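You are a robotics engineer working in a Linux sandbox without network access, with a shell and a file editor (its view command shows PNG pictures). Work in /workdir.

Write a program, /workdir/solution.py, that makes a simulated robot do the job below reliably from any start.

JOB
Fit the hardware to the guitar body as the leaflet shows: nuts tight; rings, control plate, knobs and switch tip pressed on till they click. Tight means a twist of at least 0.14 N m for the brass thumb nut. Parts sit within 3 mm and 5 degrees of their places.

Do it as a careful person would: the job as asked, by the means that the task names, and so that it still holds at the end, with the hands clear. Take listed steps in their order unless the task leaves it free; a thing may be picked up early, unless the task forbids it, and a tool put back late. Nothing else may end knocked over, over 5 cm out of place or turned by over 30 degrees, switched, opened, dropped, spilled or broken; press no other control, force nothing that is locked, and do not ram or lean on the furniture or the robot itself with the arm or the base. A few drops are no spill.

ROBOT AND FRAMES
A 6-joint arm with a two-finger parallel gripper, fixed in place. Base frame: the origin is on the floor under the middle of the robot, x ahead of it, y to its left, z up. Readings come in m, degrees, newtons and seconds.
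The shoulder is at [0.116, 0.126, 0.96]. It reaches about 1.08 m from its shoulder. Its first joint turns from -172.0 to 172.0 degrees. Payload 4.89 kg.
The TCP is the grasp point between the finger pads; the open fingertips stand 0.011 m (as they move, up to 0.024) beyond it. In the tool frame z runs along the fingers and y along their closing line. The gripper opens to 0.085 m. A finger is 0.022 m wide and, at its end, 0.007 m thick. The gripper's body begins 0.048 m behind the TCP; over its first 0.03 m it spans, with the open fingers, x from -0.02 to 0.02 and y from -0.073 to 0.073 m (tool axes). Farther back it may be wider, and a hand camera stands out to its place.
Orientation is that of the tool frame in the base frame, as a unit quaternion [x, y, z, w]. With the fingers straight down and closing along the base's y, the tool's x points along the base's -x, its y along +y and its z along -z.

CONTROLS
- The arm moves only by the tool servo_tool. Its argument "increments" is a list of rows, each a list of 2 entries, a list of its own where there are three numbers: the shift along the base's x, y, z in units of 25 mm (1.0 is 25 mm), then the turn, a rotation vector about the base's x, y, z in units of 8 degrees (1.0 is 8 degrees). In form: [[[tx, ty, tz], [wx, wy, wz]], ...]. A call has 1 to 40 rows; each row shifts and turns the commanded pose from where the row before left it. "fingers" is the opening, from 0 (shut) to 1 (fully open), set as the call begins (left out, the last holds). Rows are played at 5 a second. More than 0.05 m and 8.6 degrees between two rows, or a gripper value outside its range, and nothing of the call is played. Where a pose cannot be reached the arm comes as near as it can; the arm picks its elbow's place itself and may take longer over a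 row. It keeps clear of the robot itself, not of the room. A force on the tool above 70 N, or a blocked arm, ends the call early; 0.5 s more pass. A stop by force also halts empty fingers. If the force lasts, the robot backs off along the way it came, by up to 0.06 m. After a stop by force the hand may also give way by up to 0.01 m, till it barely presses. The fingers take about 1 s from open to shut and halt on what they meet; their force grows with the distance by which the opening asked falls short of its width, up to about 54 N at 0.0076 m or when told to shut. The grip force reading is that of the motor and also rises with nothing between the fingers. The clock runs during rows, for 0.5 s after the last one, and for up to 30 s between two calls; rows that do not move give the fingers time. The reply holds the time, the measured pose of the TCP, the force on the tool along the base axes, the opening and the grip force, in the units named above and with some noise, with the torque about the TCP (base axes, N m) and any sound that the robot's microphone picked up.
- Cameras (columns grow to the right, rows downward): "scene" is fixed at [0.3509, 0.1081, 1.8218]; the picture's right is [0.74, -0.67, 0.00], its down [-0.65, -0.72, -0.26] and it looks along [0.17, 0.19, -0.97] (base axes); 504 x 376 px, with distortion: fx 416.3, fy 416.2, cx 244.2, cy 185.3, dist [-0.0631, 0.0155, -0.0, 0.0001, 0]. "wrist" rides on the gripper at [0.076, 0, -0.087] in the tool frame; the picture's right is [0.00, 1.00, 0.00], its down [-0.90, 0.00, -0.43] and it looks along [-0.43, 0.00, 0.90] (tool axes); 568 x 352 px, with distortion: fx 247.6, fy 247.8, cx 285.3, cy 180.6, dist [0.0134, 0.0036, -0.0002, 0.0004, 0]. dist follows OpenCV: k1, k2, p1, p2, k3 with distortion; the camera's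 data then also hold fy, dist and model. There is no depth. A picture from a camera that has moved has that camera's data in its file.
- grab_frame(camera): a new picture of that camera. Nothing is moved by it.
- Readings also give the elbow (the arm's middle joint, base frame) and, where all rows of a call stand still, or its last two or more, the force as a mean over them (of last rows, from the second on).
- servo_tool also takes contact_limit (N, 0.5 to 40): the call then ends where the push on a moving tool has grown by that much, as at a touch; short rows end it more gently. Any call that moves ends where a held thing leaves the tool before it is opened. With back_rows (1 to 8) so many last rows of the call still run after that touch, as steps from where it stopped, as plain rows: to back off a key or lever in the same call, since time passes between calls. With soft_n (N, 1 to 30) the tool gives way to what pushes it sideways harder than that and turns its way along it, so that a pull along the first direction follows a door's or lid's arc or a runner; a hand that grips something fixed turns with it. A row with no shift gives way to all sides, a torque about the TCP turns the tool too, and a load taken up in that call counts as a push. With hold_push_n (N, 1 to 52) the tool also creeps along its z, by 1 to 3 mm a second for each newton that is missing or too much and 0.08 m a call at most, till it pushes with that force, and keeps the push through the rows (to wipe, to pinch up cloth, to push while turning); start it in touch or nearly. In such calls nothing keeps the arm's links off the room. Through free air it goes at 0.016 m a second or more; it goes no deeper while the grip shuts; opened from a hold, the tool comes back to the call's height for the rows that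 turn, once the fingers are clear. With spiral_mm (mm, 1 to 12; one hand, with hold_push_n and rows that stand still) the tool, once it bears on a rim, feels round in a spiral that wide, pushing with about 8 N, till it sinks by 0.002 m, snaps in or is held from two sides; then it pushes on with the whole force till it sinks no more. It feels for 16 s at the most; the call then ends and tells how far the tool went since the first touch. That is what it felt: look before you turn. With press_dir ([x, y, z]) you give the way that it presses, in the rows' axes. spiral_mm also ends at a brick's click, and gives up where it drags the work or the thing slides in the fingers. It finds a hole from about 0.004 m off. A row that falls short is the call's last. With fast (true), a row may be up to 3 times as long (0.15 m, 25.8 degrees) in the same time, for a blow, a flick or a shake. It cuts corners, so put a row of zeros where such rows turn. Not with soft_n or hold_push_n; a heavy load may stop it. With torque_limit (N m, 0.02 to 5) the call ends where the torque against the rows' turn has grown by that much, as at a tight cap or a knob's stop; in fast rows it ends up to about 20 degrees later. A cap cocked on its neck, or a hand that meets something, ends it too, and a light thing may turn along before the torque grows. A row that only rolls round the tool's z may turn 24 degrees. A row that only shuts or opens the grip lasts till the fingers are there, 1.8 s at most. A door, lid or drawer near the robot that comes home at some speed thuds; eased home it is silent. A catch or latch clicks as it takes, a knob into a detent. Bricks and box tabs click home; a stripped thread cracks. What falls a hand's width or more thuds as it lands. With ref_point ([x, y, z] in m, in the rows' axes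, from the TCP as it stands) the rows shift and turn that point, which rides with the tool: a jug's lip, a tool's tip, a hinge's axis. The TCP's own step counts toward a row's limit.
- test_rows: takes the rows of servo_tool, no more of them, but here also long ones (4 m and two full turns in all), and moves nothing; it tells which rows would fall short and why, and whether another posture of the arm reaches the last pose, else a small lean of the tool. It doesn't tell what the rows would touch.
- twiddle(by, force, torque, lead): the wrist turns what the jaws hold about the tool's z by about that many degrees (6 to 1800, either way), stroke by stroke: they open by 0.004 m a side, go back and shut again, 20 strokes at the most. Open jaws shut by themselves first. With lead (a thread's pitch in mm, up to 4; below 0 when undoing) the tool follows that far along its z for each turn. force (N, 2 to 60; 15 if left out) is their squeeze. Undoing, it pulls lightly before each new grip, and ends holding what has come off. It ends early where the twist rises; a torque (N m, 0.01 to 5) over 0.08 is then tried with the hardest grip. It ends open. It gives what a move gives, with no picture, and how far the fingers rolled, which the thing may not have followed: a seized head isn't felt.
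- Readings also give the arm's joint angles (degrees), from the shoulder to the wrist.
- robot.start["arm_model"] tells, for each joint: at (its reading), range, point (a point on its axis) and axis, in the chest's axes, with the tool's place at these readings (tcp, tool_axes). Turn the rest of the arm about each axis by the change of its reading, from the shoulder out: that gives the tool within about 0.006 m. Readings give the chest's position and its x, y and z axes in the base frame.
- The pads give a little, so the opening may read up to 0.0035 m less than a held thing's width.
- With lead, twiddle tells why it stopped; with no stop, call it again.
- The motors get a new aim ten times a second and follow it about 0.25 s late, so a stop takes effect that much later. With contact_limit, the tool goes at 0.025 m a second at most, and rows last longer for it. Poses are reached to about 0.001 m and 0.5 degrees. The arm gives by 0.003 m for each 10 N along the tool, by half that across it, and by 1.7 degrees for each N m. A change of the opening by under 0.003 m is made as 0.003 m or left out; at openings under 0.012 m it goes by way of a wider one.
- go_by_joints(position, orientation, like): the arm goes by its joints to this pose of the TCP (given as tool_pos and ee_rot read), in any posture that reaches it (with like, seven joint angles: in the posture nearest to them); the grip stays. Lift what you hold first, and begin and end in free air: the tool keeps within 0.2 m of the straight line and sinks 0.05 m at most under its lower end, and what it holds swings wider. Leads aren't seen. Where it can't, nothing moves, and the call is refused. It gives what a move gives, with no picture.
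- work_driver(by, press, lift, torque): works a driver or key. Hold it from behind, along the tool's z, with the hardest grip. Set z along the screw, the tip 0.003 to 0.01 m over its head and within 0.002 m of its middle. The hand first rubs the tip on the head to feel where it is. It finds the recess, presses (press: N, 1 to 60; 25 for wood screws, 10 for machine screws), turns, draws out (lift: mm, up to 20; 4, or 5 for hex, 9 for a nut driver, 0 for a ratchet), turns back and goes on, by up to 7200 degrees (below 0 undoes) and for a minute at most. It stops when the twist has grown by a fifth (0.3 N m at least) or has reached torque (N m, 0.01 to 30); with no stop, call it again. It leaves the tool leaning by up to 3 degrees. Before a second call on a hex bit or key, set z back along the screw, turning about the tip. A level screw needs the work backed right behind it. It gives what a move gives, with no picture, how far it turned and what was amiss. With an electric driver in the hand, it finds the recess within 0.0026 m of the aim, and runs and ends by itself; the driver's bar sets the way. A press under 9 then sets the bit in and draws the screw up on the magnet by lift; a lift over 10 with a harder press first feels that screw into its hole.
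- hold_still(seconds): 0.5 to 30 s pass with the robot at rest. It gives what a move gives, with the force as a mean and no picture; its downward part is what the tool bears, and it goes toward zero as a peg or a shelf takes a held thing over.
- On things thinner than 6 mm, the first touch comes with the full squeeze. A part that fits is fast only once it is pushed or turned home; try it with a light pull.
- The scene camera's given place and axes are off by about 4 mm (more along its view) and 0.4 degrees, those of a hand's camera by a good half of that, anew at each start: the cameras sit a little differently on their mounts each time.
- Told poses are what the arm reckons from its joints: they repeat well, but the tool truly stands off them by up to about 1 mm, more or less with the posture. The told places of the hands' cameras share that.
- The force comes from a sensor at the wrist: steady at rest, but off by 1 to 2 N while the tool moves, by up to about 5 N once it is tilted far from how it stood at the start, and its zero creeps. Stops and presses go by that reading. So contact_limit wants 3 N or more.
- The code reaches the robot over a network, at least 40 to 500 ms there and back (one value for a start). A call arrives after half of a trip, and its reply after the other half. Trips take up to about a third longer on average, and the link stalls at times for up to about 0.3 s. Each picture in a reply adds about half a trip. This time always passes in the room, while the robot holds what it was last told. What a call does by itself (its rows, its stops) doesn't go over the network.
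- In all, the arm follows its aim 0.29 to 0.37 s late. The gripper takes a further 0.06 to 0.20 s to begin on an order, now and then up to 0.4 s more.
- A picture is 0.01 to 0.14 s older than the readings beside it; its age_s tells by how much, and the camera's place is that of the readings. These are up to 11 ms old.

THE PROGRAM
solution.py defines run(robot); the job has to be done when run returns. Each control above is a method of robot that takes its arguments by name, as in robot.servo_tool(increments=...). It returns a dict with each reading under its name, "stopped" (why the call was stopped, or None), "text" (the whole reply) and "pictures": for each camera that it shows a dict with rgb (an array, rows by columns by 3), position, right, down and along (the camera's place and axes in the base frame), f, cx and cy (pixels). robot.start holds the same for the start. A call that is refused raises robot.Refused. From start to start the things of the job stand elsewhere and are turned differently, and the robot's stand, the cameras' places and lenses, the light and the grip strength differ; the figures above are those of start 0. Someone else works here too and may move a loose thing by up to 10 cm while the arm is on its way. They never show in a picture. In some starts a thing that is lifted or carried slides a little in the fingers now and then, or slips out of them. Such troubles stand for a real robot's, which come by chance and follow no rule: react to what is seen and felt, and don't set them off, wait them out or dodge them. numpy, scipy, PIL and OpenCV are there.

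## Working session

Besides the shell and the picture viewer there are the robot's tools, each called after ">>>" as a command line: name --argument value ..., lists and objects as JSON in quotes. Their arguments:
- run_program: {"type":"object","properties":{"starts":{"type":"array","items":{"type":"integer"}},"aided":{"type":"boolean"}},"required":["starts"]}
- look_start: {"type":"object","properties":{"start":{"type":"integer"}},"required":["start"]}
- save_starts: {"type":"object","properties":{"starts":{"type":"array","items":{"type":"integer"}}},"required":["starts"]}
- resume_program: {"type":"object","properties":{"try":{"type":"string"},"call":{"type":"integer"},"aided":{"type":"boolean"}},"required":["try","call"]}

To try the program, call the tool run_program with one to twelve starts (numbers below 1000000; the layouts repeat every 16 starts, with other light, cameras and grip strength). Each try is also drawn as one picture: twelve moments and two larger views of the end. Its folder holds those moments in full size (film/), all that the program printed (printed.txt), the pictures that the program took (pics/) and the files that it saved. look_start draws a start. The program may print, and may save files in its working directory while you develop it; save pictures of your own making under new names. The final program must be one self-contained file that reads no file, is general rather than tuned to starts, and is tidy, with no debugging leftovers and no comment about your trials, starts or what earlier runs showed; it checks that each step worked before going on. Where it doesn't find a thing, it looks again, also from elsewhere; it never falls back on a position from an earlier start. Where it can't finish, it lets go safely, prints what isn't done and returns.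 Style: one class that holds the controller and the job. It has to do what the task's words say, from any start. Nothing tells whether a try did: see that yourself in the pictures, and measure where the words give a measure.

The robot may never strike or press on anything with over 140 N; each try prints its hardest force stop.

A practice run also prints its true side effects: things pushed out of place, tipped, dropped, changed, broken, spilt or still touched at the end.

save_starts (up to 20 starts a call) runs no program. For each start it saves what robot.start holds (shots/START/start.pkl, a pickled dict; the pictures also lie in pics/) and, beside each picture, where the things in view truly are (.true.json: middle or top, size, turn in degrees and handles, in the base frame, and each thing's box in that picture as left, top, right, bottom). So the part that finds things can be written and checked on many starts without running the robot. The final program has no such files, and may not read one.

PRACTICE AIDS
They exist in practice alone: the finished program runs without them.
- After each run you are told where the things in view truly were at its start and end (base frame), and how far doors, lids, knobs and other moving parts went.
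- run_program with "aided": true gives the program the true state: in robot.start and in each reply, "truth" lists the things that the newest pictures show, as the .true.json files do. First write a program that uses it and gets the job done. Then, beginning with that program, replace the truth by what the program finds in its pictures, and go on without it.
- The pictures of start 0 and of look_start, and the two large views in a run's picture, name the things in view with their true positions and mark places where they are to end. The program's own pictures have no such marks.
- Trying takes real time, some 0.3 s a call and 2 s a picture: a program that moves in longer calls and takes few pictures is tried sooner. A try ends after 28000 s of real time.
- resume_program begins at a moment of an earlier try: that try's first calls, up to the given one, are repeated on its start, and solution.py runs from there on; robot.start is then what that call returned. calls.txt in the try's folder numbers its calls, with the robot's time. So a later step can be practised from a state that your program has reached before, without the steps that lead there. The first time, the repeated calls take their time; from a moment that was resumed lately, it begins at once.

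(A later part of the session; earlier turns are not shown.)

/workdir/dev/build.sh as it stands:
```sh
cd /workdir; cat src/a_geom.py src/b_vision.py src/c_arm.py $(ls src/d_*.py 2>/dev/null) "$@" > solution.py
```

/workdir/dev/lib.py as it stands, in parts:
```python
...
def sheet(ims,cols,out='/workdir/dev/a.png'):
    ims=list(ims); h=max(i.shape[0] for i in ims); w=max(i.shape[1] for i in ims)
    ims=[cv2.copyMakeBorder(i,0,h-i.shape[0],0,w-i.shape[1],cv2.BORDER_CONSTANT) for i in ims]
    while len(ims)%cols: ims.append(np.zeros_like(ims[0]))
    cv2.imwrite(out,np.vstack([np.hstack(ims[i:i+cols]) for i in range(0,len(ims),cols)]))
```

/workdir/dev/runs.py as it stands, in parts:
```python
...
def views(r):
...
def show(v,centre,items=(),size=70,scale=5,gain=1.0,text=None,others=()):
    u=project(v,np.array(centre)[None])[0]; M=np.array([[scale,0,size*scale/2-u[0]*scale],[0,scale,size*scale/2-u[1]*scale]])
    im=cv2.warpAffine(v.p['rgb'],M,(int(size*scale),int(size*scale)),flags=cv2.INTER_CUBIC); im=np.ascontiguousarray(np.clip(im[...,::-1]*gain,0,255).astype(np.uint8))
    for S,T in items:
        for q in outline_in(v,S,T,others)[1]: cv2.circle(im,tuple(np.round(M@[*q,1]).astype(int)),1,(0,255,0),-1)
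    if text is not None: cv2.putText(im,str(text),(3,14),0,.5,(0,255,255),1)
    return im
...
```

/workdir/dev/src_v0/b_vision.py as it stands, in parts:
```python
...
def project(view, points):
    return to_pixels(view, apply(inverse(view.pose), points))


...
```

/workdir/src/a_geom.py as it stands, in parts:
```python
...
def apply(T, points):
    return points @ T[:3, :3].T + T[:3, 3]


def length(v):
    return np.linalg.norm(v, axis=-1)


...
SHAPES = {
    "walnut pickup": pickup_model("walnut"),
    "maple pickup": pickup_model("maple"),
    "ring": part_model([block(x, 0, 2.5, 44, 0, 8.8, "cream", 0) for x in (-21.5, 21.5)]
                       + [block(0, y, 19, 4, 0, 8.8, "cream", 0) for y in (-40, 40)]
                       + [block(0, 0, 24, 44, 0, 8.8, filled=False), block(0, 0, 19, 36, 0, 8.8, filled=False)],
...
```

View /workdir/dev/a.png

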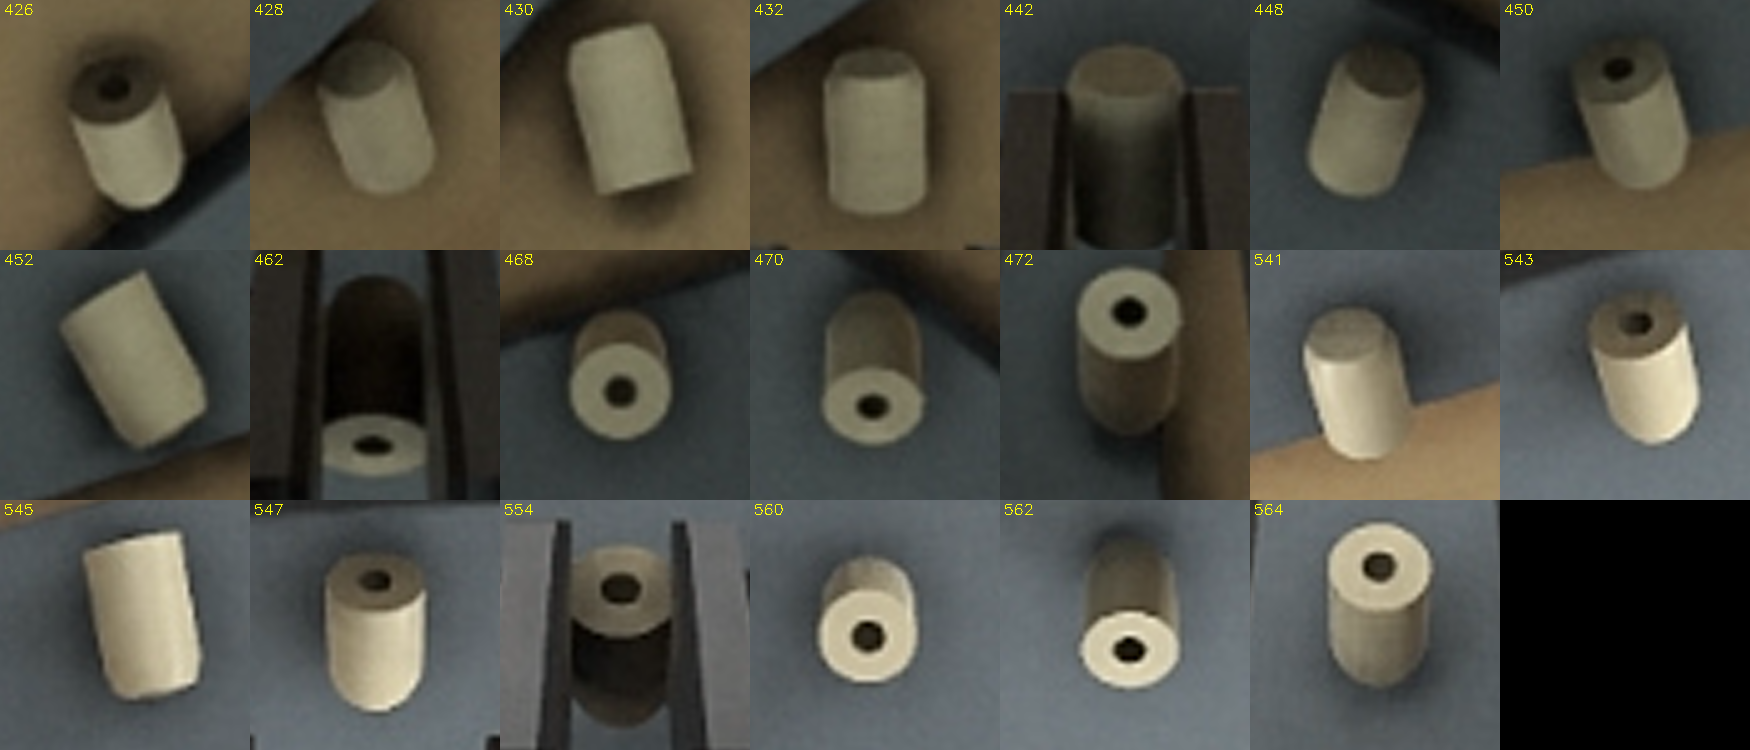

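```bash
cd /workdir; f(){ cut -c1-175 | grep -v "reply stopped in row.*force on the tool"; }; head -42 runs/015_start2/log.txt | f; echo ....; grep -n "left the tool" runs/015_start*/log.txt | cut -c1-200
```

```text
[13 t26] calibrated [0.5662, 0.4732, 0.7792] -41.6 score 0.68 mount [-0.4, -2.3, -1.2, -0.4, -0.0, -0.3]
[25 t44]    cand control plate ['0.90 [0.352, 0.623, 0.763] t0', '0.36 [0.333, 0.637, 0.763] t0']
[25 t44]    cand tailpiece ['0.83 [0.395, 0.74, 0.754] t0', '0.50 [0.385, 0.73, 0.754] t0']
[25 t44]    cand bridge ['0.74 [0.356, 0.802, 0.755] t0', '0.51 [0.366, 0.799, 0.755] t0']
[25 t44]    cand nut ['0.62 [0.318, 0.703, 0.755] t0', '0.51 [0.431, 0.876, 0.746] t0', '0.24 [0.321, 0.699, 0.758] t89']
[25 t44]    cand knob ['0.54 [0.299, 0.776, 0.747] t0', '0.46 [0.24, 0.718, 0.747] t0', '0.17 [0.355, 0.82, 0.756] t0']
[25 t44]    cand switch tip ['0.66 [0.257, 0.62, 0.754] t89', '0.04 [0.388, 0.589, 0.754] t89']
[25 t44]    cand walnut pickup ['0.31 [0.823, 0.35, 0.761] t0', '0.12 [0.843, 0.196, 0.766] t89']
[25 t44]    cand maple pickup ['0.06 [0.805, 0.151, 0.752] t179', '0.04 [0.954, 0.417, 0.757] t90']
[25 t44]    cand ring ['0.95 [0.816, 0.214, 0.753] t0', '0.90 [0.736, 0.291, 0.753] t0', '0.17 [0.717, 0.31, 0.753] t0']
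[25 t44] survey missing ['maple pickup']
[25 t44] ==== fill walnut pickup
[29 t83]    cand walnut pickup ['0.40 [0.822, 0.35, 0.761] t0', '0.15 [0.833, 0.339, 0.761] t0']
[29 t83] pick walnut [0.822, 0.35, 0.761] t0 c16 w70+12 tilt 0/0 tip [0.0, 0.0, 13.5] 
[32 t94]    lower [273.6, 78.1, 34.6] -> [271.8, 79.4, 1.0] free F [0.4, -0.4, 0.0]
[39 t103]    picked w70.0 scores [0.41, 0.4] moved [-0.1, 0.1, -0.0, 0.0, 0.0, -0.5]
[39 t103] insert walnut pickup
[40 t105]    reply stopped in row 4: the held thing left the tool; the commanded pose is now the measured one {} tcp [253.2, 73.0, 66.6] w10.4 F [0.2, 0.5, -0.3]
[40 t105] TROUBLE the arm was stopped: stopped in row 4: the held thing left the tool; the commanded pose is now the measured one
[42 t108] ==== fill walnut pickup
[42 t108] HUNT walnut pickup 0
[46 t120]    cand walnut pickup ['0.32 [0.824, 0.346, 0.761] t0', '0.18 [0.94, 0.288, 0.761] t0']
[50 t134]    cand walnut pickup ['0.39 [0.824, 0.346, 0.761] t0', '0.16 [0.835, 0.335, 0.761] t0']
[50 t134] pick walnut [0.824, 0.346, 0.761] t0 c15 w70+12 tilt 0/0 tip [0.0, 0.0, 13.5] 
[53 t145]    lower [276.2, 77.2, 34.2] -> [277.5, 76.0, 1.9] free F [0.2, 0.4, -0.1]
[60 t155]    picked w70.0 scores [0.37, 0.39] moved [0.4, -0.2, -0.1, 0.0, -0.0, -0.0]
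[60 t155] insert walnut pickup
[62 t158]    inhand [0.4, -0.4, 0.9] [-0.0, 1.2, 0.1] [0.42, 0.4, 0.13, 0.38, 0.26, 0.21, 0.19] w70.0
[62 t158]    guitar [-0.2, 0.3, 0.0, -0.0, 0.0, 0.0] [0.66]
[64 t161]    inhand [-0.1, -0.0, 0.2] [-0.0, 0.3, 0.1] [0.43, 0.14, 0.13, 0.4, 0.26, 0.19, 0.11] w70.0
[64 t161]    guitar [0.4, -0.1, -0.1, 0.0, 0.0, -0.1] [0.66]
[70 t172]    lower [-0.2, 0.0, 1.8, -0.2, 0.2] -> [0.0, -0.3, -12.1, -0.1, 0.4] touch F [0.2, 0.0, 1.9]
[76 t183]    guitar [0.1, -0.5, 0.0, 0.0, 0.0, 0.1] [0.58]
[76 t183] inspect walnut pickup True 0.40 [-0.6, 0.1, 0.3, 0.1, 0.2, 0.5]
[76 t183] done  cpu 10
[76 t183] ==== fill maple pickup
[76 t183] HUNT maple pickup 0
[80 t194]    cand maple pickup ['0.16 [0.215, 0.61, 0.757] t160', '0.13 [0.22, 0.607, 0.752] t0']
[84 t209]    cand maple pickup ['0.10 [0.508, 0.861, 0.752] t0', '0.10 [0.491, 0.881, 0.752] t0']
[84 t209] TROUBLE no place to look from
[86 t229] ==== fill maple pickup
....
runs/015_start0/log.txt:64:[133 t269]    reply stopped in row 3: the held thing left the tool; the commanded pose is now the measured one {} tcp [-10.0, 0.0, 32.7] w39.3 F [0.8, 3.2, 10.4]
runs/015_start0/log.txt:83:[175 t338]    reply stopped in row 3: the held thing left the tool; the commanded pose is now the measured one {} tcp [64.2, 0.2, 32.6] w42.0 F [-0.2, 0.3, 1.7]
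runs/015_start0/log.txt:192:[410 t1025]    reply stopped in row 16: the held thing left the tool; the commanded pose is now the measured one {} tcp [-125.5, -74.6, 70.6] w0.0 F [-0.9, -0.2, 0.3]
runs/015_start0/log.txt:193:[410 t1025] TROUBLE the arm was stopped: stopped in row 16: the held thing left the tool; the commanded pose is now the measured one
runs/015_start2/log.txt:18:[40 t105]    reply stopped in row 4: the held thing left the tool; the commanded pose is now the measured one {} tcp [253.2, 73.0, 66.6] w10.4 F [0.2, 0.5, -0.3]
runs/015_start2/log.txt:19:[40 t105] TROUBLE the arm was stopped: stopped in row 4: the held thing left the tool; the commanded pose is now the measured one
runs/015_start2/log.txt:105:[220 t721]    reply stopped in row 3: the held thing left the tool; the commanded pose is now the measured one {} tcp [-10.1, -1.5, 31.9] w41.2 F [2.1, -0.3, 2.7]
runs/015_start2/log.txt:124:[267 t799]    reply stopped in row 3: the held thing left the tool; the commanded pose is now the measured one {} tcp [65.7, -0.0, 32.0] w41.6 F [1.7, 0.2, 2.4]
runs/015_start2/log.txt:162:[345 t940]    reply stopped in row 4: the held thing left the tool; the commanded pose is now the measured one {} tcp [-285.1, -4.7, 63.3] w0.0 F [0.6, -0.5, 0.5]
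runs/015_start2/log.txt:163:[345 t940] TROUBLE the arm was stopped: stopped in row 4: the held thing left the tool; the commanded pose is now the measured one
runs/015_start4/log.txt:66:[132 t294]    reply stopped in row 3: the held thing left the tool; the commanded pose is now the measured one {} tcp [-9.5, 0.5, 31.5] w41.2 F [2.4, 2.4, 7.3]
runs/015_start4/log.txt:87:[172 t373]    reply stopped in row 2: the held thing left the tool; the commanded pose is now the measured one {} tcp [65.6, 0.6, 31.6] w41.2 F [-0.1, 0.5, 1.2]
runs/015_start4/log.txt:261:[530 t1398]    reply stopped in row 3: the held thing left the tool; the commanded pose is now the measured one {} tcp [-66.6, -96.2, 26.6] w16.0 F [-0.1, 0.8, 7.2]
runs/015_start6/log.txt:33:[71 t169]    reply stopped in row 6: the held thing left the tool; the commanded pose is now the measured one {} tcp [207.0, 48.0, 67.1] w6.1 F [0.0, -0.3, -0.3]
runs/015_start6/log.txt:34:[71 t169] TROUBLE the arm was stopped: stopped in row 6: the held thing left the tool; the commanded pose is now the measured one
runs/015_start6/log.txt:73:[160 t347]    reply stopped in row 3: the held thing left the tool; the commanded pose is now the measured one {} tcp [-9.9, -1.5, 49.0] w41.2 F [-0.2, -0.2, -0.6]
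runs/015_start6/log.txt:74:[160 t347] TROUBLE the arm was stopped: stopped in row 3: the held thing left the tool; the commanded pose is now the measured one
runs/015_start6/log.txt:87:[190 t400]    reply stopped in row 6: the held thing left the tool; the commanded pose is now the measured one {} tcp [259.9, -22.2, 58.8] w2.3 F [0.0, -0.8, -0.3]
runs/015_start6/log.txt:88:[190 t400] TROUBLE the arm was stopped: stopped in row 6: the held thing left the tool; the commanded pose is now the measured one
runs/015_start6/log.txt:108:[237 t488]    reply stopped in row 3: the held thing left the tool; the commanded pose is now the measured one {} tcp [64.7, 0.2, 32.3] w41.2 F [2.8, 0.7, 4.4]
runs/015_start6/log.txt:165:[350 t773]    reply stopped in row 30: the held thing left the tool; the commanded pose is now the measured one {} tcp [-61.9, -9.9, 61.0] w0.0 F [-1.7, -0.8, 1.1]
runs/015_start6/log.txt:166:[350 t773] TROUBLE the arm was stopped: stopped in row 30: the held thing left the tool; the commanded pose is now the measured one
runs/015_start6/log.txt:207:[420 t1105]    reply stopped in row 7: the held thing left the tool; the commanded pose is now the measured one {} tcp [-280.6, 104.6, 62.8] w0.0 F [-0.2, -0.3, 0.1]
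runs/015_start6/log.txt:208:[420 t1105] TROUBLE the arm was stopped: stopped in row 7: the held thing left the tool; the commanded pose is now the measured one
runs/015_start6/log.txt:236:[479 t1364]    reply stopped in row 5: the held thing left the tool; the commanded pose is now the measured one {} tcp [-288.4, -22.4, 33.3] w0.0 F [0.3, 0.0, 1.2]
runs/015_start6/log.txt:237:[479 t1364] TROUBLE the arm was stopped: stopped in row 5: the held thing left the tool; the commanded pose is now the measured one
```

```bash
cd /workdir; f(){ cut -c1-175 | grep -v "reply stopped in row.*force on the tool"; }; awk '/fill bridge/{f=1} /fill nut/{f=0} f' runs/015_start4/log.txt | f; echo ....; awk '/fill knob/{f=1} f' runs/015_start4/log.txt | f | head -64
```

```text
[199 t425] ==== fill bridge
[203 t434]    cand bridge ['0.38 [0.282, 0.742, 0.756] t15', '0.36 [0.285, 0.751, 0.751] t164']
[203 t434] pick bridge [0.282, 0.742, 0.756] t15 c11 w14+12 tilt 15/0 tip [0.0, 0.0, -0.5] 
[206 t445]    lower [-392.4, -24.2, 27.3] -> [-393.5, -23.2, -6.3] free F [-0.1, 0.4, 1.4]
[209 t450]    picked w14.1 scores [0.44, 0.42] moved [0.1, -0.3, -0.1, 0.0, 0.0, 0.0]
[209 t450] insert bridge
[211 t454]    inhand [-0.5, 0.8, -0.2] [0.0, 1.0, 0.1] [0.39, 0.33, 0.27, 0.32, 0.35, 0.31, 0.37] w14.1
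[211 t454]    guitar [-0.1, 0.4, -0.0, 0.0, -0.0, 0.1] [0.59]
[213 t456]    inhand [-0.1, -0.0, -0.1] [0.0, 0.3, -0.0] [0.38, 0.33, 0.28, 0.34, 0.34, 0.34, 0.36] w14.1
[213 t456]    guitar [0.1, -0.3, -0.0, -0.0, 0.0, -0.0] [0.53]
[220 t467]    lower [-0.0, -0.6, 20.3, -0.1, 0.1] -> [-0.1, -0.1, 17.0, 0.3, 0.2] touch F [-0.4, -0.5, 0.8]
[221 t484]    reply None {'the tool went since the first touch': [0.0017, 0.0004, 0.0]} tcp [-60.1, 0.4, 40.4] w14.1 F [1.0, 0.0, 7.1]
[221 t484]    push {'hold_push_n': 12, 'spiral_mm': 2, 'press_dir': [0, 0, -1]} [1.0, 1.7, 16.7, 0.6, 0.4] F [0.5, -0.1, 7.7]
[225 t490]    lower [1.9, 0.9, 17.2, -0.1, 0.2] -> [1.9, 1.0, 17.0, 0.2, 0.2] touch F [-0.6, -0.3, 1.0]
[226 t502]    reply stopped in row 5: it sank and bears again, or is held from two sides; the commanded pose is now the measured o {'the tool went since the first touch': [0.0
[226 t502]    push {'hold_push_n': 12, 'spiral_mm': 4, 'press_dir': [0, 0, -1]} [7.6, 2.8, 4.0, -1.1, 0.2] F [-0.5, -0.5, 7.5]
[228 t506]    lower [7.6, 3.0, 5.9, -1.1, 0.2] -> [7.8, 3.1, 3.9, -0.8, 0.3] free F [-1.2, -1.5, 4.1]
[236 t521]    guitar [0.6, -0.8, 0.1, -0.0, 0.0, -0.2] [0.54]
[236 t521] inspect bridge False 0.11 [0.0, -0.5, 0.4, -0.2, -1.3, -0.2]
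[236 t521] TROUBLE the bridge is not in its place
[238 t525] ==== fill bridge
[242 t532]    cand bridge ['0.66 [0.538, 0.519, 0.789] t21', '0.43 [0.531, 0.513, 0.789] t21']
[242 t532] pick bridge [0.538, 0.519, 0.789] t21 c95 w14+6 tilt 6/0 tip [0.0, 0.0, 9.5] shallow
[245 t557]    lower [-46.8, 12.7, 70.9] -> [-46.6, 14.7, 37.9] free F [-0.1, -0.7, 0.3]
[251 t566]    lower [-46.4, 14.2, 36.7] -> [-46.3, 14.2, 34.8] free F [-1.0, 0.3, 2.8]
[254 t571]    picked w10.1 scores [0.7, 0.7] moved [0.1, 0.0, -0.1, 0.0, -0.0, 0.1]
[254 t571] set_down [-280.0, 14.0, -31.0] [0.0, 0.0, 1.0]
[256 t574]    inhand [-0.7, -1.1, 0.0] [-0.0, -0.5, 0.1] [0.46, 0.31, 0.29, 0.33, 0.27, 0.35, 0.21] w10.1
[258 t579]    lower [-218.5, 13.7, -24.9, 0.3, -0.0] -> [-217.9, 14.8, -30.1, 0.3, 0.3] touch F [0.1, -0.2, 0.0]
[260 t582] staged  cpu 18
[260 t582] ==== fill bridge
[264 t589]    cand bridge ['0.81 [0.383, 0.688, 0.756] t0', '0.47 [0.388, 0.697, 0.756] t0']
[264 t589] pick bridge [0.383, 0.688, 0.756] t0 c9 w14+12 tilt 0/0 tip [0.0, 0.0, 1.5] 
[267 t597]    lower [-281.0, 12.9, 29.9] -> [-281.2, 14.5, -3.2] free F [0.0, -0.4, 0.5]
[274 t607]    picked w14.1 scores [0.83, 0.81] moved [-0.1, -0.2, 0.0, 0.0, -0.0, 0.2]
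[274 t607] insert bridge
[276 t610]    inhand [-0.9, 0.8, -0.5] [0.0, -0.4, 0.1] [0.56, 0.41, 0.34, 0.33, 0.4, 0.29, 0.34] w14.1
[276 t610]    guitar [-0.9, 0.5, -0.0, -0.0, -0.0, 0.3] [0.58]
[278 t612]    inhand [0.1, -0.0, -0.2] [0.0, 0.2, 0.0] [0.62, 0.53, 0.36, 0.35, 0.41, 0.32, 0.37] w14.1
[278 t612]    guitar [0.2, 0.1, 0.0, 0.0, -0.0, 0.0] [0.57]
[283 t622]    lower [0.3, 0.1, 20.0, 0.1, -0.2] -> [-0.7, 0.2, 4.0, 0.2, -0.2] free F [-0.0, -0.1, 2.9]
[290 t636]    guitar [0.9, -0.7, 0.1, -0.0, 0.0, -0.3] [0.52]
[290 t636] inspect bridge True 0.64 [-0.4, -0.1, -0.1, 0.0, -0.1, 0.3]
[290 t636] done  cpu 2
....
[622 t1588] ==== fill knob
[626 t1598]    cand knob ['0.29 [0.193, 0.596, 0.757] t0', '0.07 [0.169, 0.585, 0.748] t0']
[626 t1598] pick knob [0.193, 0.596, 0.757] t0 c7 w19+12 tilt 0/0 tip [0.0, 0.0, 1.5] 
[629 t1605]    lower [-343.4, -186.8, 29.2] -> [-343.0, -185.8, -2.8] free F [-0.2, 0.4, 0.3]
[636 t1615]    picked w17.6 scores [0.29, 0.29] moved [0.6, 0.2, -0.0, -0.0, -0.0, -0.0]
[636 t1615] insert knob
[638 t1619]    inhand [-1.9, 0.8, 5.4] [0.0, 4.1, -0.0] [0.21, 0.28, 0.32, 0.21, 0.17, 0.16, 0.17] w17.6
[638 t1619]    guitar [-0.1, -0.6, -0.0, 0.0, 0.0, 0.2] [0.48]
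[640 t1621]    inhand [0.1, 0.1, -0.1] [0.0, 0.8, -0.0] [0.34, 0.31, 0.08, 0.23, 0.27, 0.12, 0.2] w17.6
[640 t1621]    guitar [-0.1, 0.4, -0.0, 0.0, 0.0, -0.1] [0.52]
[644 t1628]    lower [0.1, 0.1, 18.7, -0.3, 0.2] -> [-0.0, 0.2, 12.6, -0.4, 0.2] touch F [0.2, -0.1, -0.6]
[645 t1636]    reply stopped in row 5: it sank and bears again, or is held from two sides; the commanded pose is now the measured o {'the tool went since the first touch': [0.
[645 t1636]    push {'hold_push_n': 12, 'spiral_mm': 2, 'press_dir': [0, 0, -1]} [-0.8, 4.1, -0.7, -0.5, 0.7] F [-1.0, -0.8, 7.1]
[649 t1642]    lower [-0.9, 4.1, -0.7, -0.3, 0.5] -> [-0.9, 4.0, -0.7, -0.3, 0.6] touch F [-0.2, -0.5, -0.9]
[655 t1654]    guitar [-0.0, -0.0, -0.0, 0.0, -0.0, 0.3] [0.5]
[655 t1654] inspect knob True 0.51 [0.3, -0.2, -1.4, -2.8, 0.4, 0.0]
[662 t1666]    lower [-102.1, -95.2, 50.9] -> [-102.1, -95.0, 44.4] free F [-0.3, -0.6, 4.0]
[664 t1669] done snap cpu 3
[664 t1669] ==== fill knob
[670 t1687]    cand knob ['0.63 [0.156, 0.647, 0.749] t89', '0.11 [0.167, 0.657, 0.748] t0']
[670 t1687] pick knob [0.156, 0.647, 0.749] t89 c54 w19+12 tilt 15/75 tip [-4.9, 0.0, 14.5] 
[672 t1694]    picked w30.4 scores [0.28, 0.65] moved [0.0, 0.0, 0.0, 0.0, 0.0, 0.0]
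[672 t1694] TROUBLE the knob is no longer where it was
[674 t1698] ==== fill knob
[680 t1712]    cand knob ['0.29 [0.156, 0.647, 0.749] t90', '0.12 [0.157, 0.646, 0.748] t179']
[680 t1712] pick knob [0.156, 0.647, 0.749] t90 c54 w19+12 tilt 15/75 tip [-4.9, 0.0, 14.5] 
[683 t1725]    lower [-390.7, -174.8, 21.7] -> [-395.0, -176.4, -10.1] free F [0.8, 0.0, 0.1]
[690 t1735]    picked w17.6 scores [0.26, 0.31] moved [-0.0, 0.3, -0.2, 0.8, -0.0, -0.0]
[690 t1735] set_down [-372.0, -142.0, -31.0] [0.0, 0.0, 1.0]
[692 t1740]    inhand [-1.3, 0.5, 0.1] [0.0, 0.6, 0.0] [0.24, 0.28, 0.06, 0.13, 0.27, 0.17, 0.1] w17.6
[694 t1745]    lower [-306.8, -47.6, -26.5, 0.5, -0.1] -> [-306.0, -46.1, -32.0, -0.2, -0.0] touch F [-0.3, 0.5, 0.7]
[696 t1748] staged snap cpu 3
[696 t1748] ==== fill knob
[700 t1758]    cand knob ['0.48 [0.205, 0.646, 0.757] t179', '0.23 [0.205, 0.646, 0.758] t89']
[700 t1758] pick knob [0.205, 0.646, 0.757] t179 c45 w19+12 tilt 75/15 tip [-4.9, 0.0, 1.5] 
[703 t1769]    lower [-390.4, -143.8, 25.9] -> [-390.2, -146.0, -9.7] free F [-0.1, 0.0, -0.7]
[707 t1776]    picked w18.5 scores [0.55, 0.58] moved [-1.2, -0.6, -0.0, -0.0, 0.0, 0.0]
[707 t1776] set_down [-375.0, -134.2, -21.7] [1.0, 0.0, 0.0]
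[709 t1785]    inhand [-2.3, 0.5, 0.0] [-0.0, 2.0, -0.0] [0.42, 0.11, 0.1, 0.2, 0.41, 0.2, 0.21] w18.5
[711 t1790]    lower [-308.5, -39.0, -15.5, 111.4, -28.4] -> [-309.2, -38.1, -22.3, 111.5, -27.9] touch F [0.1, 0.3, -0.1]
[713 t1793] staged snap cpu 3
[713 t1793] ==== fill knob
[719 t1810]    cand knob ['0.30 [0.209, 0.648, 0.758] t89', '0.14 [0.209, 0.649, 0.757] t179']
[719 t1810] pick knob [0.209, 0.648, 0.758] t89 c53 w19+12 tilt 15/75 tip [-4.9, 0.0, 14.5] 
[722 t1819]    lower [-382.2, -130.0, 30.9] -> [-380.6, -130.5, -1.0] free F [0.6, -0.3, -0.3]
[725 t1824]    picked w17.6 scores [0.27, 0.32] moved [-0.0, -0.0, 0.0, 0.4, -0.0, 0.0]
[725 t1824] set_down [-364.0, -138.0, -31.0] [0.0, 0.0, 1.0]
[727 t1832]    inhand [-3.3, 0.5, 2.6] [0.0, 1.5, 0.0] [0.26, 0.29, 0.33, 0.13, 0.29, 0.17, 0.09] w17.6
[729 t1838]    lower [-299.4, -42.4, -25.8, 0.3, 0.3] -> [-297.8, -42.9, -33.9, -0.1, -0.4] touch F [-0.2, 0.2, 0.8]
[731 t1841] staged snap cpu 4
[731 t1841] ==== fill knob
[735 t1851]    cand knob ['0.48 [0.212, 0.644, 0.757] t179', '0.24 [0.212, 0.644, 0.757] t0']
[735 t1851] pick knob [0.212, 0.644, 0.757] t179 c45 w19+12 tilt 75/15 tip [-4.9, 0.0, 1.5] 
[738 t1862]    lower [-385.3, -136.5, 26.5] -> [-383.1, -139.2, -9.8] free F [0.7, 0.5, 0.0]
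[743 t1869]    picked w17.6 scores [0.54, 0.58] moved [-1.2, -0.9, -0.0, -0.0, 0.0, 0.0]
[743 t1869] set_down [-371.0, -134.2, -21.7] [1.0, 0.0, 0.0]
[745 t1878]    inhand [-2.0, 0.5, 0.2] [0.0, 1.5, 0.0] [0.47, 0.12, 0.1, 0.24, 0.47, 0.23, 0.2] w17.6
[747 t1883]    lower [-304.0, -39.3, -15.1, 111.1, -28.5] -> [-304.9, -38.3, -22.9, 111.4, -27.9] touch F [0.0, -0.1, 0.2]
[749 t1886] staged snap cpu 3
[749 t1886] ==== fill knob
[755 t1904]    cand knob ['0.28 [0.212, 0.645, 0.758] t89', '0.16 [0.211, 0.645, 0.757] t179']
[755 t1904] pick knob [0.212, 0.645, 0.758] t89 c37 w19+12 tilt 15/75 tip [-5.2, 0.0, 11.8] 
[758 t1914]    lower [-375.0, -132.2, 30.8] -> [-374.4, -132.5, -1.3] free F [-0.3, -0.2, 0.0]
[765 t1924]    picked w17.6 scores [0.26, 0.3] moved [-0.0, 0.4, -0.5, 0.5, -0.0, 0.0]
```

```bash
cd /workdir; grep -h "70 N\|above" runs/015_start0/log.txt | cut -c1-220; cat > dev/t1.py <<'E'
from runs import *
ims=[]
for r in ('015_start0','015_start2','015_start4','015_start6'):
    V=views(r); print(r, np.round(V[25].table,2))
    for c in (17,23):
        ims.append(V[c].p['rgb'][...,::-1])
sheet(ims,2)
E
cd dev; python t1.py
```

```text
[564 t1424]    reply stopped in row 5: the force on the tool passed its limit at 70 N (the readings are from after the stop); the c {'the tool went since the first touch': [-0.0028, 0.0009, -0.001]} tcp [-106.3, -99.9, 3
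015_start0 [0.16 0.34 4.63]
015_start2 [0.18 0.32 4.84]
015_start4 [0.22 0.33 4.75]
015_start6 [0.15 0.28 5.01]
```

View /workdir/dev/a.png

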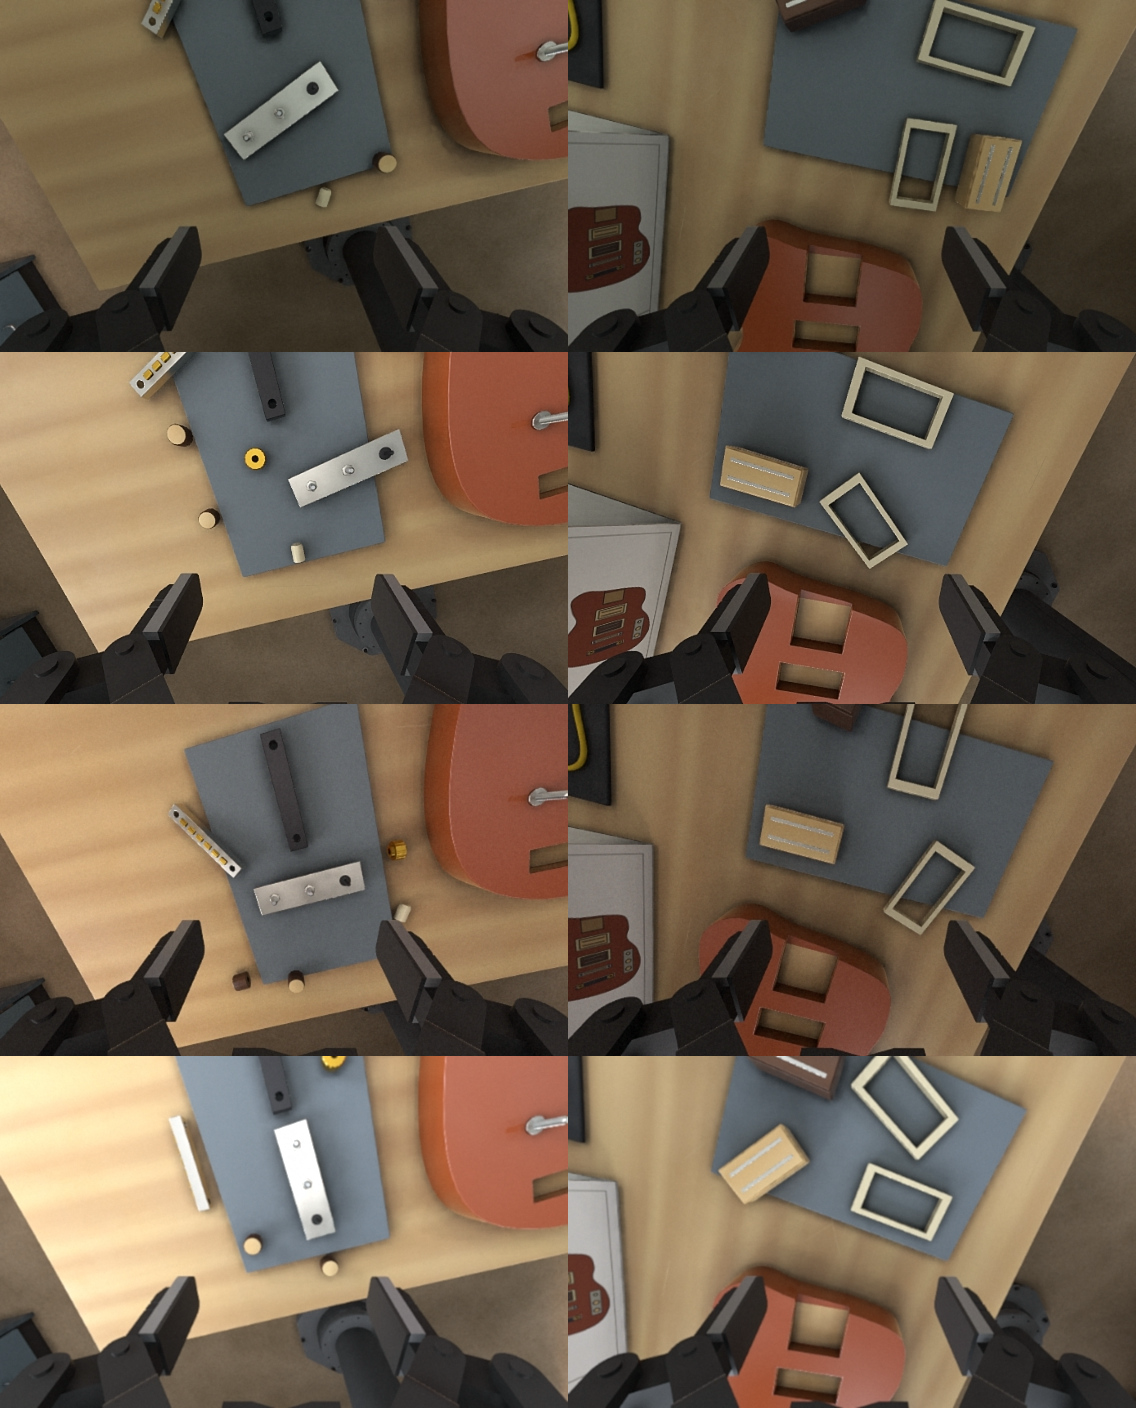

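```bash
cd /workdir; f(){ cut -c1-165 | grep -v "reply stopped in row.*force on the tool"; }; sed -n '12,40p' runs/015_start6/log.txt | f | grep -v "lower\|guitar \["; echo ...; awk '/fill bridge/{f=1} /fill nut/{f=0} f' runs/015_start6/log.txt | f | grep -v "lower\|guitar \[" | head -50; echo ...;  sed -n '232,246p' runs/015_start6/log.txt | f
```

```text
[25 t48] ==== fill walnut pickup
[29 t83]    cand walnut pickup ['0.61 [1.022, 0.2, 0.761] t1', '0.21 [1.011, 0.212, 0.76] t0']
[29 t83] pick walnut [1.022, 0.2, 0.761] t1 c48 w36+12 tilt 24/25 tip [0.0, -3.7, 17.9] 
[40 t109]    picked w36.0 scores [0.69, 0.65] moved [-0.2, 0.3, -0.0, -0.0, -0.0, -0.5]
[40 t109] insert walnut pickup
[42 t117]    inhand [-1.8, -0.2, 0.3] [-0.1, 2.1, 0.1] [0.59, 0.58, 0.46, 0.53, 0.47, 0.49, 0.42] w36.0
[44 t119]    inhand [0.1, -0.0, -0.0] [0.0, -0.1, -0.0] [0.57, 0.53, 0.4, 0.51, 0.46, 0.46, 0.4] w36.0
[57 t143] inspect walnut pickup True 0.65 [0.3, -0.4, 0.5, 0.2, -0.3, -0.2]
[57 t143] done  cpu 4
[57 t143] ==== fill maple pickup
[61 t149]    cand maple pickup ['0.67 [0.965, 0.273, 0.76] t0', '0.22 [0.949, 0.272, 0.76] t0']
[61 t149] pick maple  [0.965, 0.273, 0.76] t0 c32 w70+12 tilt 10/10 tip [-0.6, 0.0, 15.2] 
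[70 t167]    picked w69.9 scores [0.6, 0.67] moved [0.5, 0.2, -0.0, 0.0, 0.0, 0.0]
[70 t167] insert maple pickup
[71 t169]    reply stopped in row 6: the held thing left the tool; the commanded pose is now the measured one {} tcp [207.0, 48.0, 67.1] w6.1 F [0.0, -0.3, -0.3]
[71 t169] TROUBLE the arm was stopped: stopped in row 6: the held thing left the tool; the commanded pose is now the measured one
[73 t173] ==== fill maple pickup
[73 t173] HUNT maple pickup 0
[77 t181]    cand maple pickup ['0.51 [0.985, 0.273, 0.76] t0', '0.29 [0.981, 0.277, 0.765] t90']
[81 t189]    cand maple pickup ['0.55 [0.985, 0.273, 0.761] t0', '0.19 [0.988, 0.269, 0.756] t89']
[81 t189] pick maple  [0.985, 0.273, 0.761] t0 c41 w36+12 tilt 16/15 tip [0.0, 1.3, 16.7] 
...
[268 t545] ==== fill bridge
[272 t554]    cand bridge ['0.61 [0.414, 0.687, 0.745] t89', '0.13 [0.414, 0.687, 0.745] t0']
[272 t554] pick bridge [0.414, 0.687, 0.745] t89 c46 w14+6 tilt 10/80 tip [-3.6, 0.6, 7.0] 
[283 t576]    picked w13.9 scores [0.68, 0.63] moved [-0.0, 0.1, 0.0, -0.0, -0.0, 0.0]
[283 t576] set_down [-367.7, -11.1, 12.8] [0.0, -1.0, 0.0]
[285 t583]    inhand [0.4, -0.4, 0.3] [0.0, 0.5, 0.2] [0.59, 0.36, 0.24, 0.39, 0.33, 0.24, 0.2] w13.9
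[289 t591] staged  cpu 5
[289 t591] ==== fill bridge
[293 t603]    cand bridge ['0.36 [0.412, 0.64, 0.791] t90', '0.19 [0.452, 0.581, 0.782] t65']
[293 t603] pick bridge [0.412, 0.64, 0.791] t90 c97 w14+12 tilt 17/75 tip [0.0, -2.2, 12.5] 
[295 t617]    picked w26.4 scores [0.19, 0.46] moved [0.0, 0.0, 0.0, 0.0, 0.0, 0.0]
[295 t617] TROUBLE the bridge is no longer where it was
[297 t620] ==== fill bridge
[301 t633]    cand bridge ['0.38 [0.412, 0.64, 0.791] t90', '0.21 [0.45, 0.579, 0.782] t66']
[301 t633] pick bridge [0.412, 0.64, 0.791] t90 c97 w14+12 tilt 17/75 tip [0.0, -2.2, 12.5] 
[307 t654]    picked w13.9 scores [0.22, 0.48] moved [-0.6, 0.0, -1.6, -0.0, 1.2, -0.0]
[307 t654] set_down [284.0, -82.0, -31.0] [0.0, 0.0, 1.0]
[310 t669]    inhand [-2.4, -0.4, -0.5] [0.1, -1.1, -0.0] [0.4, 0.39, 0.38, 0.26, 0.21, 0.15, 0.17] w13.9
[314 t676] staged  cpu 8
[314 t676] ==== fill bridge
[318 t687]    cand bridge ['0.78 [0.855, 0.156, 0.755] t179', '0.43 [0.855, 0.156, 0.758] t3']
[318 t687] pick bridge [0.855, 0.156, 0.755] t179 c43 w14+12 tilt 75/15 tip [0.0, 10.0, 0.6] 
[329 t715]    picked w13.9 scores [0.92, 0.88] moved [-0.3, 1.2, -0.0, -0.0, 0.0, -0.2]
[329 t715] set_down [276.3, -83.1, 12.8] [0.0, -1.0, 0.0]
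[331 t720]    inhand [-0.1, -0.3, 0.1] [-0.0, -1.0, -0.0] [0.17, 0.11, 0.09, 0.09, 0.13, 0.05, 0.12] w13.9
[335 t729] staged  cpu 6
[335 t729] ==== fill bridge
[339 t739]    cand bridge ['0.29 [0.846, 0.157, 0.791] t89', '0.08 [0.831, 0.098, 0.745] t0']
[339 t739] pick bridge [0.846, 0.157, 0.791] t89 c44 w14+12 tilt 65/25 tip [0.0, -1.4, 2.4] 
[349 t766]    picked w13.9 scores [0.51, 0.39] moved [0.3, 0.0, -1.3, -0.0, -1.3, -0.0]
[349 t766] insert bridge
[350 t773]    reply stopped in row 30: the held thing left the tool; the commanded pose is now the measured one {} tcp [-61.9, -9.9, 61.0] w0.0 F [-1.7, -0.8, 1.1]
[350 t773] TROUBLE the arm was stopped: stopped in row 30: the held thing left the tool; the commanded pose is now the measured one
[352 t776] ==== fill bridge
[352 t776] HUNT bridge 0
[352 t776] TROUBLE no place to look from
[354 t791] ==== fill bridge
[354 t791] HUNT bridge 0
[354 t791] TROUBLE no place to look from
[356 t806] ==== fill bridge
[356 t806] HUNT bridge 0
[356 t806] TROUBLE no place to look from
[358 t822] ==== fill bridge
[358 t822] HUNT bridge 0
[358 t822] TROUBLE no place to look from
[360 t838] ==== fill bridge
[360 t838] HUNT bridge 0
[360 t838] TROUBLE no place to look from
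...
[471 t1347] pick contro [0.458, 0.582, 0.763] t0 c19 w30+12 tilt 0/0 tip [0.0, 0.0, 8.5] 
[474 t1356]    lower [-296.8, -25.8, 36.1] -> [-295.5, -26.5, 3.3] free F [0.2, 0.1, 0.6]
[478 t1362]    picked w29.9 scores [0.78, 0.8] moved [-0.0, 0.1, -0.0, 0.0, -0.0, 0.0]
[478 t1362] set_down [-288.0, -22.0, -31.0] [0.0, 0.0, 1.0]
[479 t1364]    reply stopped in row 5: the held thing left the tool; the commanded pose is now the measured one {} tcp [-288.4, -22.4, 33.3] w0.0 F [0.3, 0.0, 1.2]
[479 t1364] TROUBLE the arm was stopped: stopped in row 5: the held thing left the tool; the commanded pose is now the measured one
[481 t1368] ==== fill control plate
[481 t1368] HUNT control plate 0
[485 t1377]    cand control plate ['0.29 [0.467, 0.58, 0.762] t0', '0.25 [0.456, 0.568, 0.762] t0']
[489 t1390]    cand control plate ['0.21 [0.472, 0.586, 0.762] t0', '0.20 [0.467, 0.58, 0.762] t0']
[489 t1390] HUNT control plate 1
[493 t1401]    cand control plate ['0.23 [0.464, 0.577, 0.762] t0', '0.20 [0.458, 0.58, 0.762] t0']
[497 t1415]    cand control plate ['0.34 [0.467, 0.58, 0.762] t0', '0.14 [0.472, 0.525, 0.762] t0']
[501 t1427]    cand control plate ['0.18 [0.464, 0.576, 0.762] t0', '0.15 [0.451, 0.562, 0.762] t0']
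[501 t1427] HUNT control plate 2
```

```bash
cd /workdir; python - <<'E'
import cv2,numpy as np
ims=[cv2.imread(f'runs/015_start{s}/film.png') for s in (6,)]
print(ims[0].shape)
im=ims[0]; cv2.imwrite('dev/a.png',im[im.shape[0]*3//5:])
E
```

```text
(1000, 1280, 3)
```

View /workdir/dev/a.png

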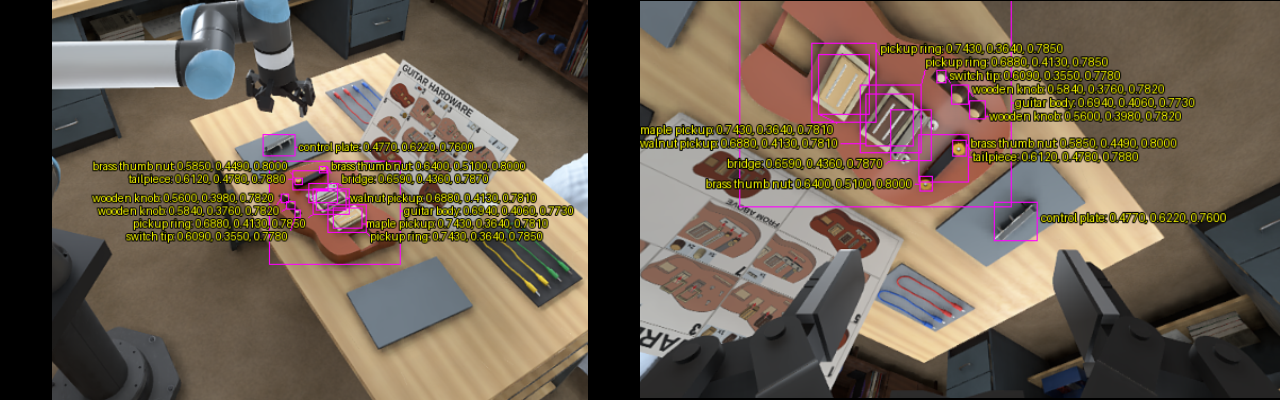

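```bash
cd /workdir
bash dev/build.sh; cat > dev/t1.py <<'E'
from runs import *
import sys
ims=[]
K=SHAPES['knob']
for r,calls in (('015_start4',(624,626,628,638,640,666,668,670,672,692,698,700,702,709)),):
    V=views(r)
    for c in calls:
        if c not in V.calls: print('no',c); continue
        v=V[c]; 
        if v.e['held']: T=v.e['held'][1]
        else: T=min([T for n,T in v.e['things'] if n=='knob'],key=lambda T:length(project(v,T[None,:3,3])[0]-[284,180]))
        ims.append(show(v,apply(T,K.centre),size=56,scale=4,text=f'{c}',gain=1.5,items=[(K,T)] if c in (626,628,638,670,692,709) else ()))
for r in ('015_start4','015_start2'):
  V=views(r); n=0
  for c in V.calls:
    e=V.info[c]
    if e['held'] and e['held'][0]=='nut' and n<4:
        n+=1; v=V[c]; T=e['held'][1]; ims.append(show(v,apply(T,K.centre),size=56,scale=4,text=f'{c}',gain=1.5,items=[(SHAPES['nut'],T)] if n%2 else ()))
    if r[-1]=='4' and 290<c<310 and not e['held']:
        v=V[c]; T=min([T for n,T in v.e['things'] if n=='nut'],key=lambda T:length(project(v,T[None,:3,3])[0]-[284,180])); ims.append(show(v,apply(T,K.centre),size=56,scale=4,text=f'{c}',gain=1.5))
sheet(ims,7)
E
cd dev; python t1.py
```

```text
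(no output)
```

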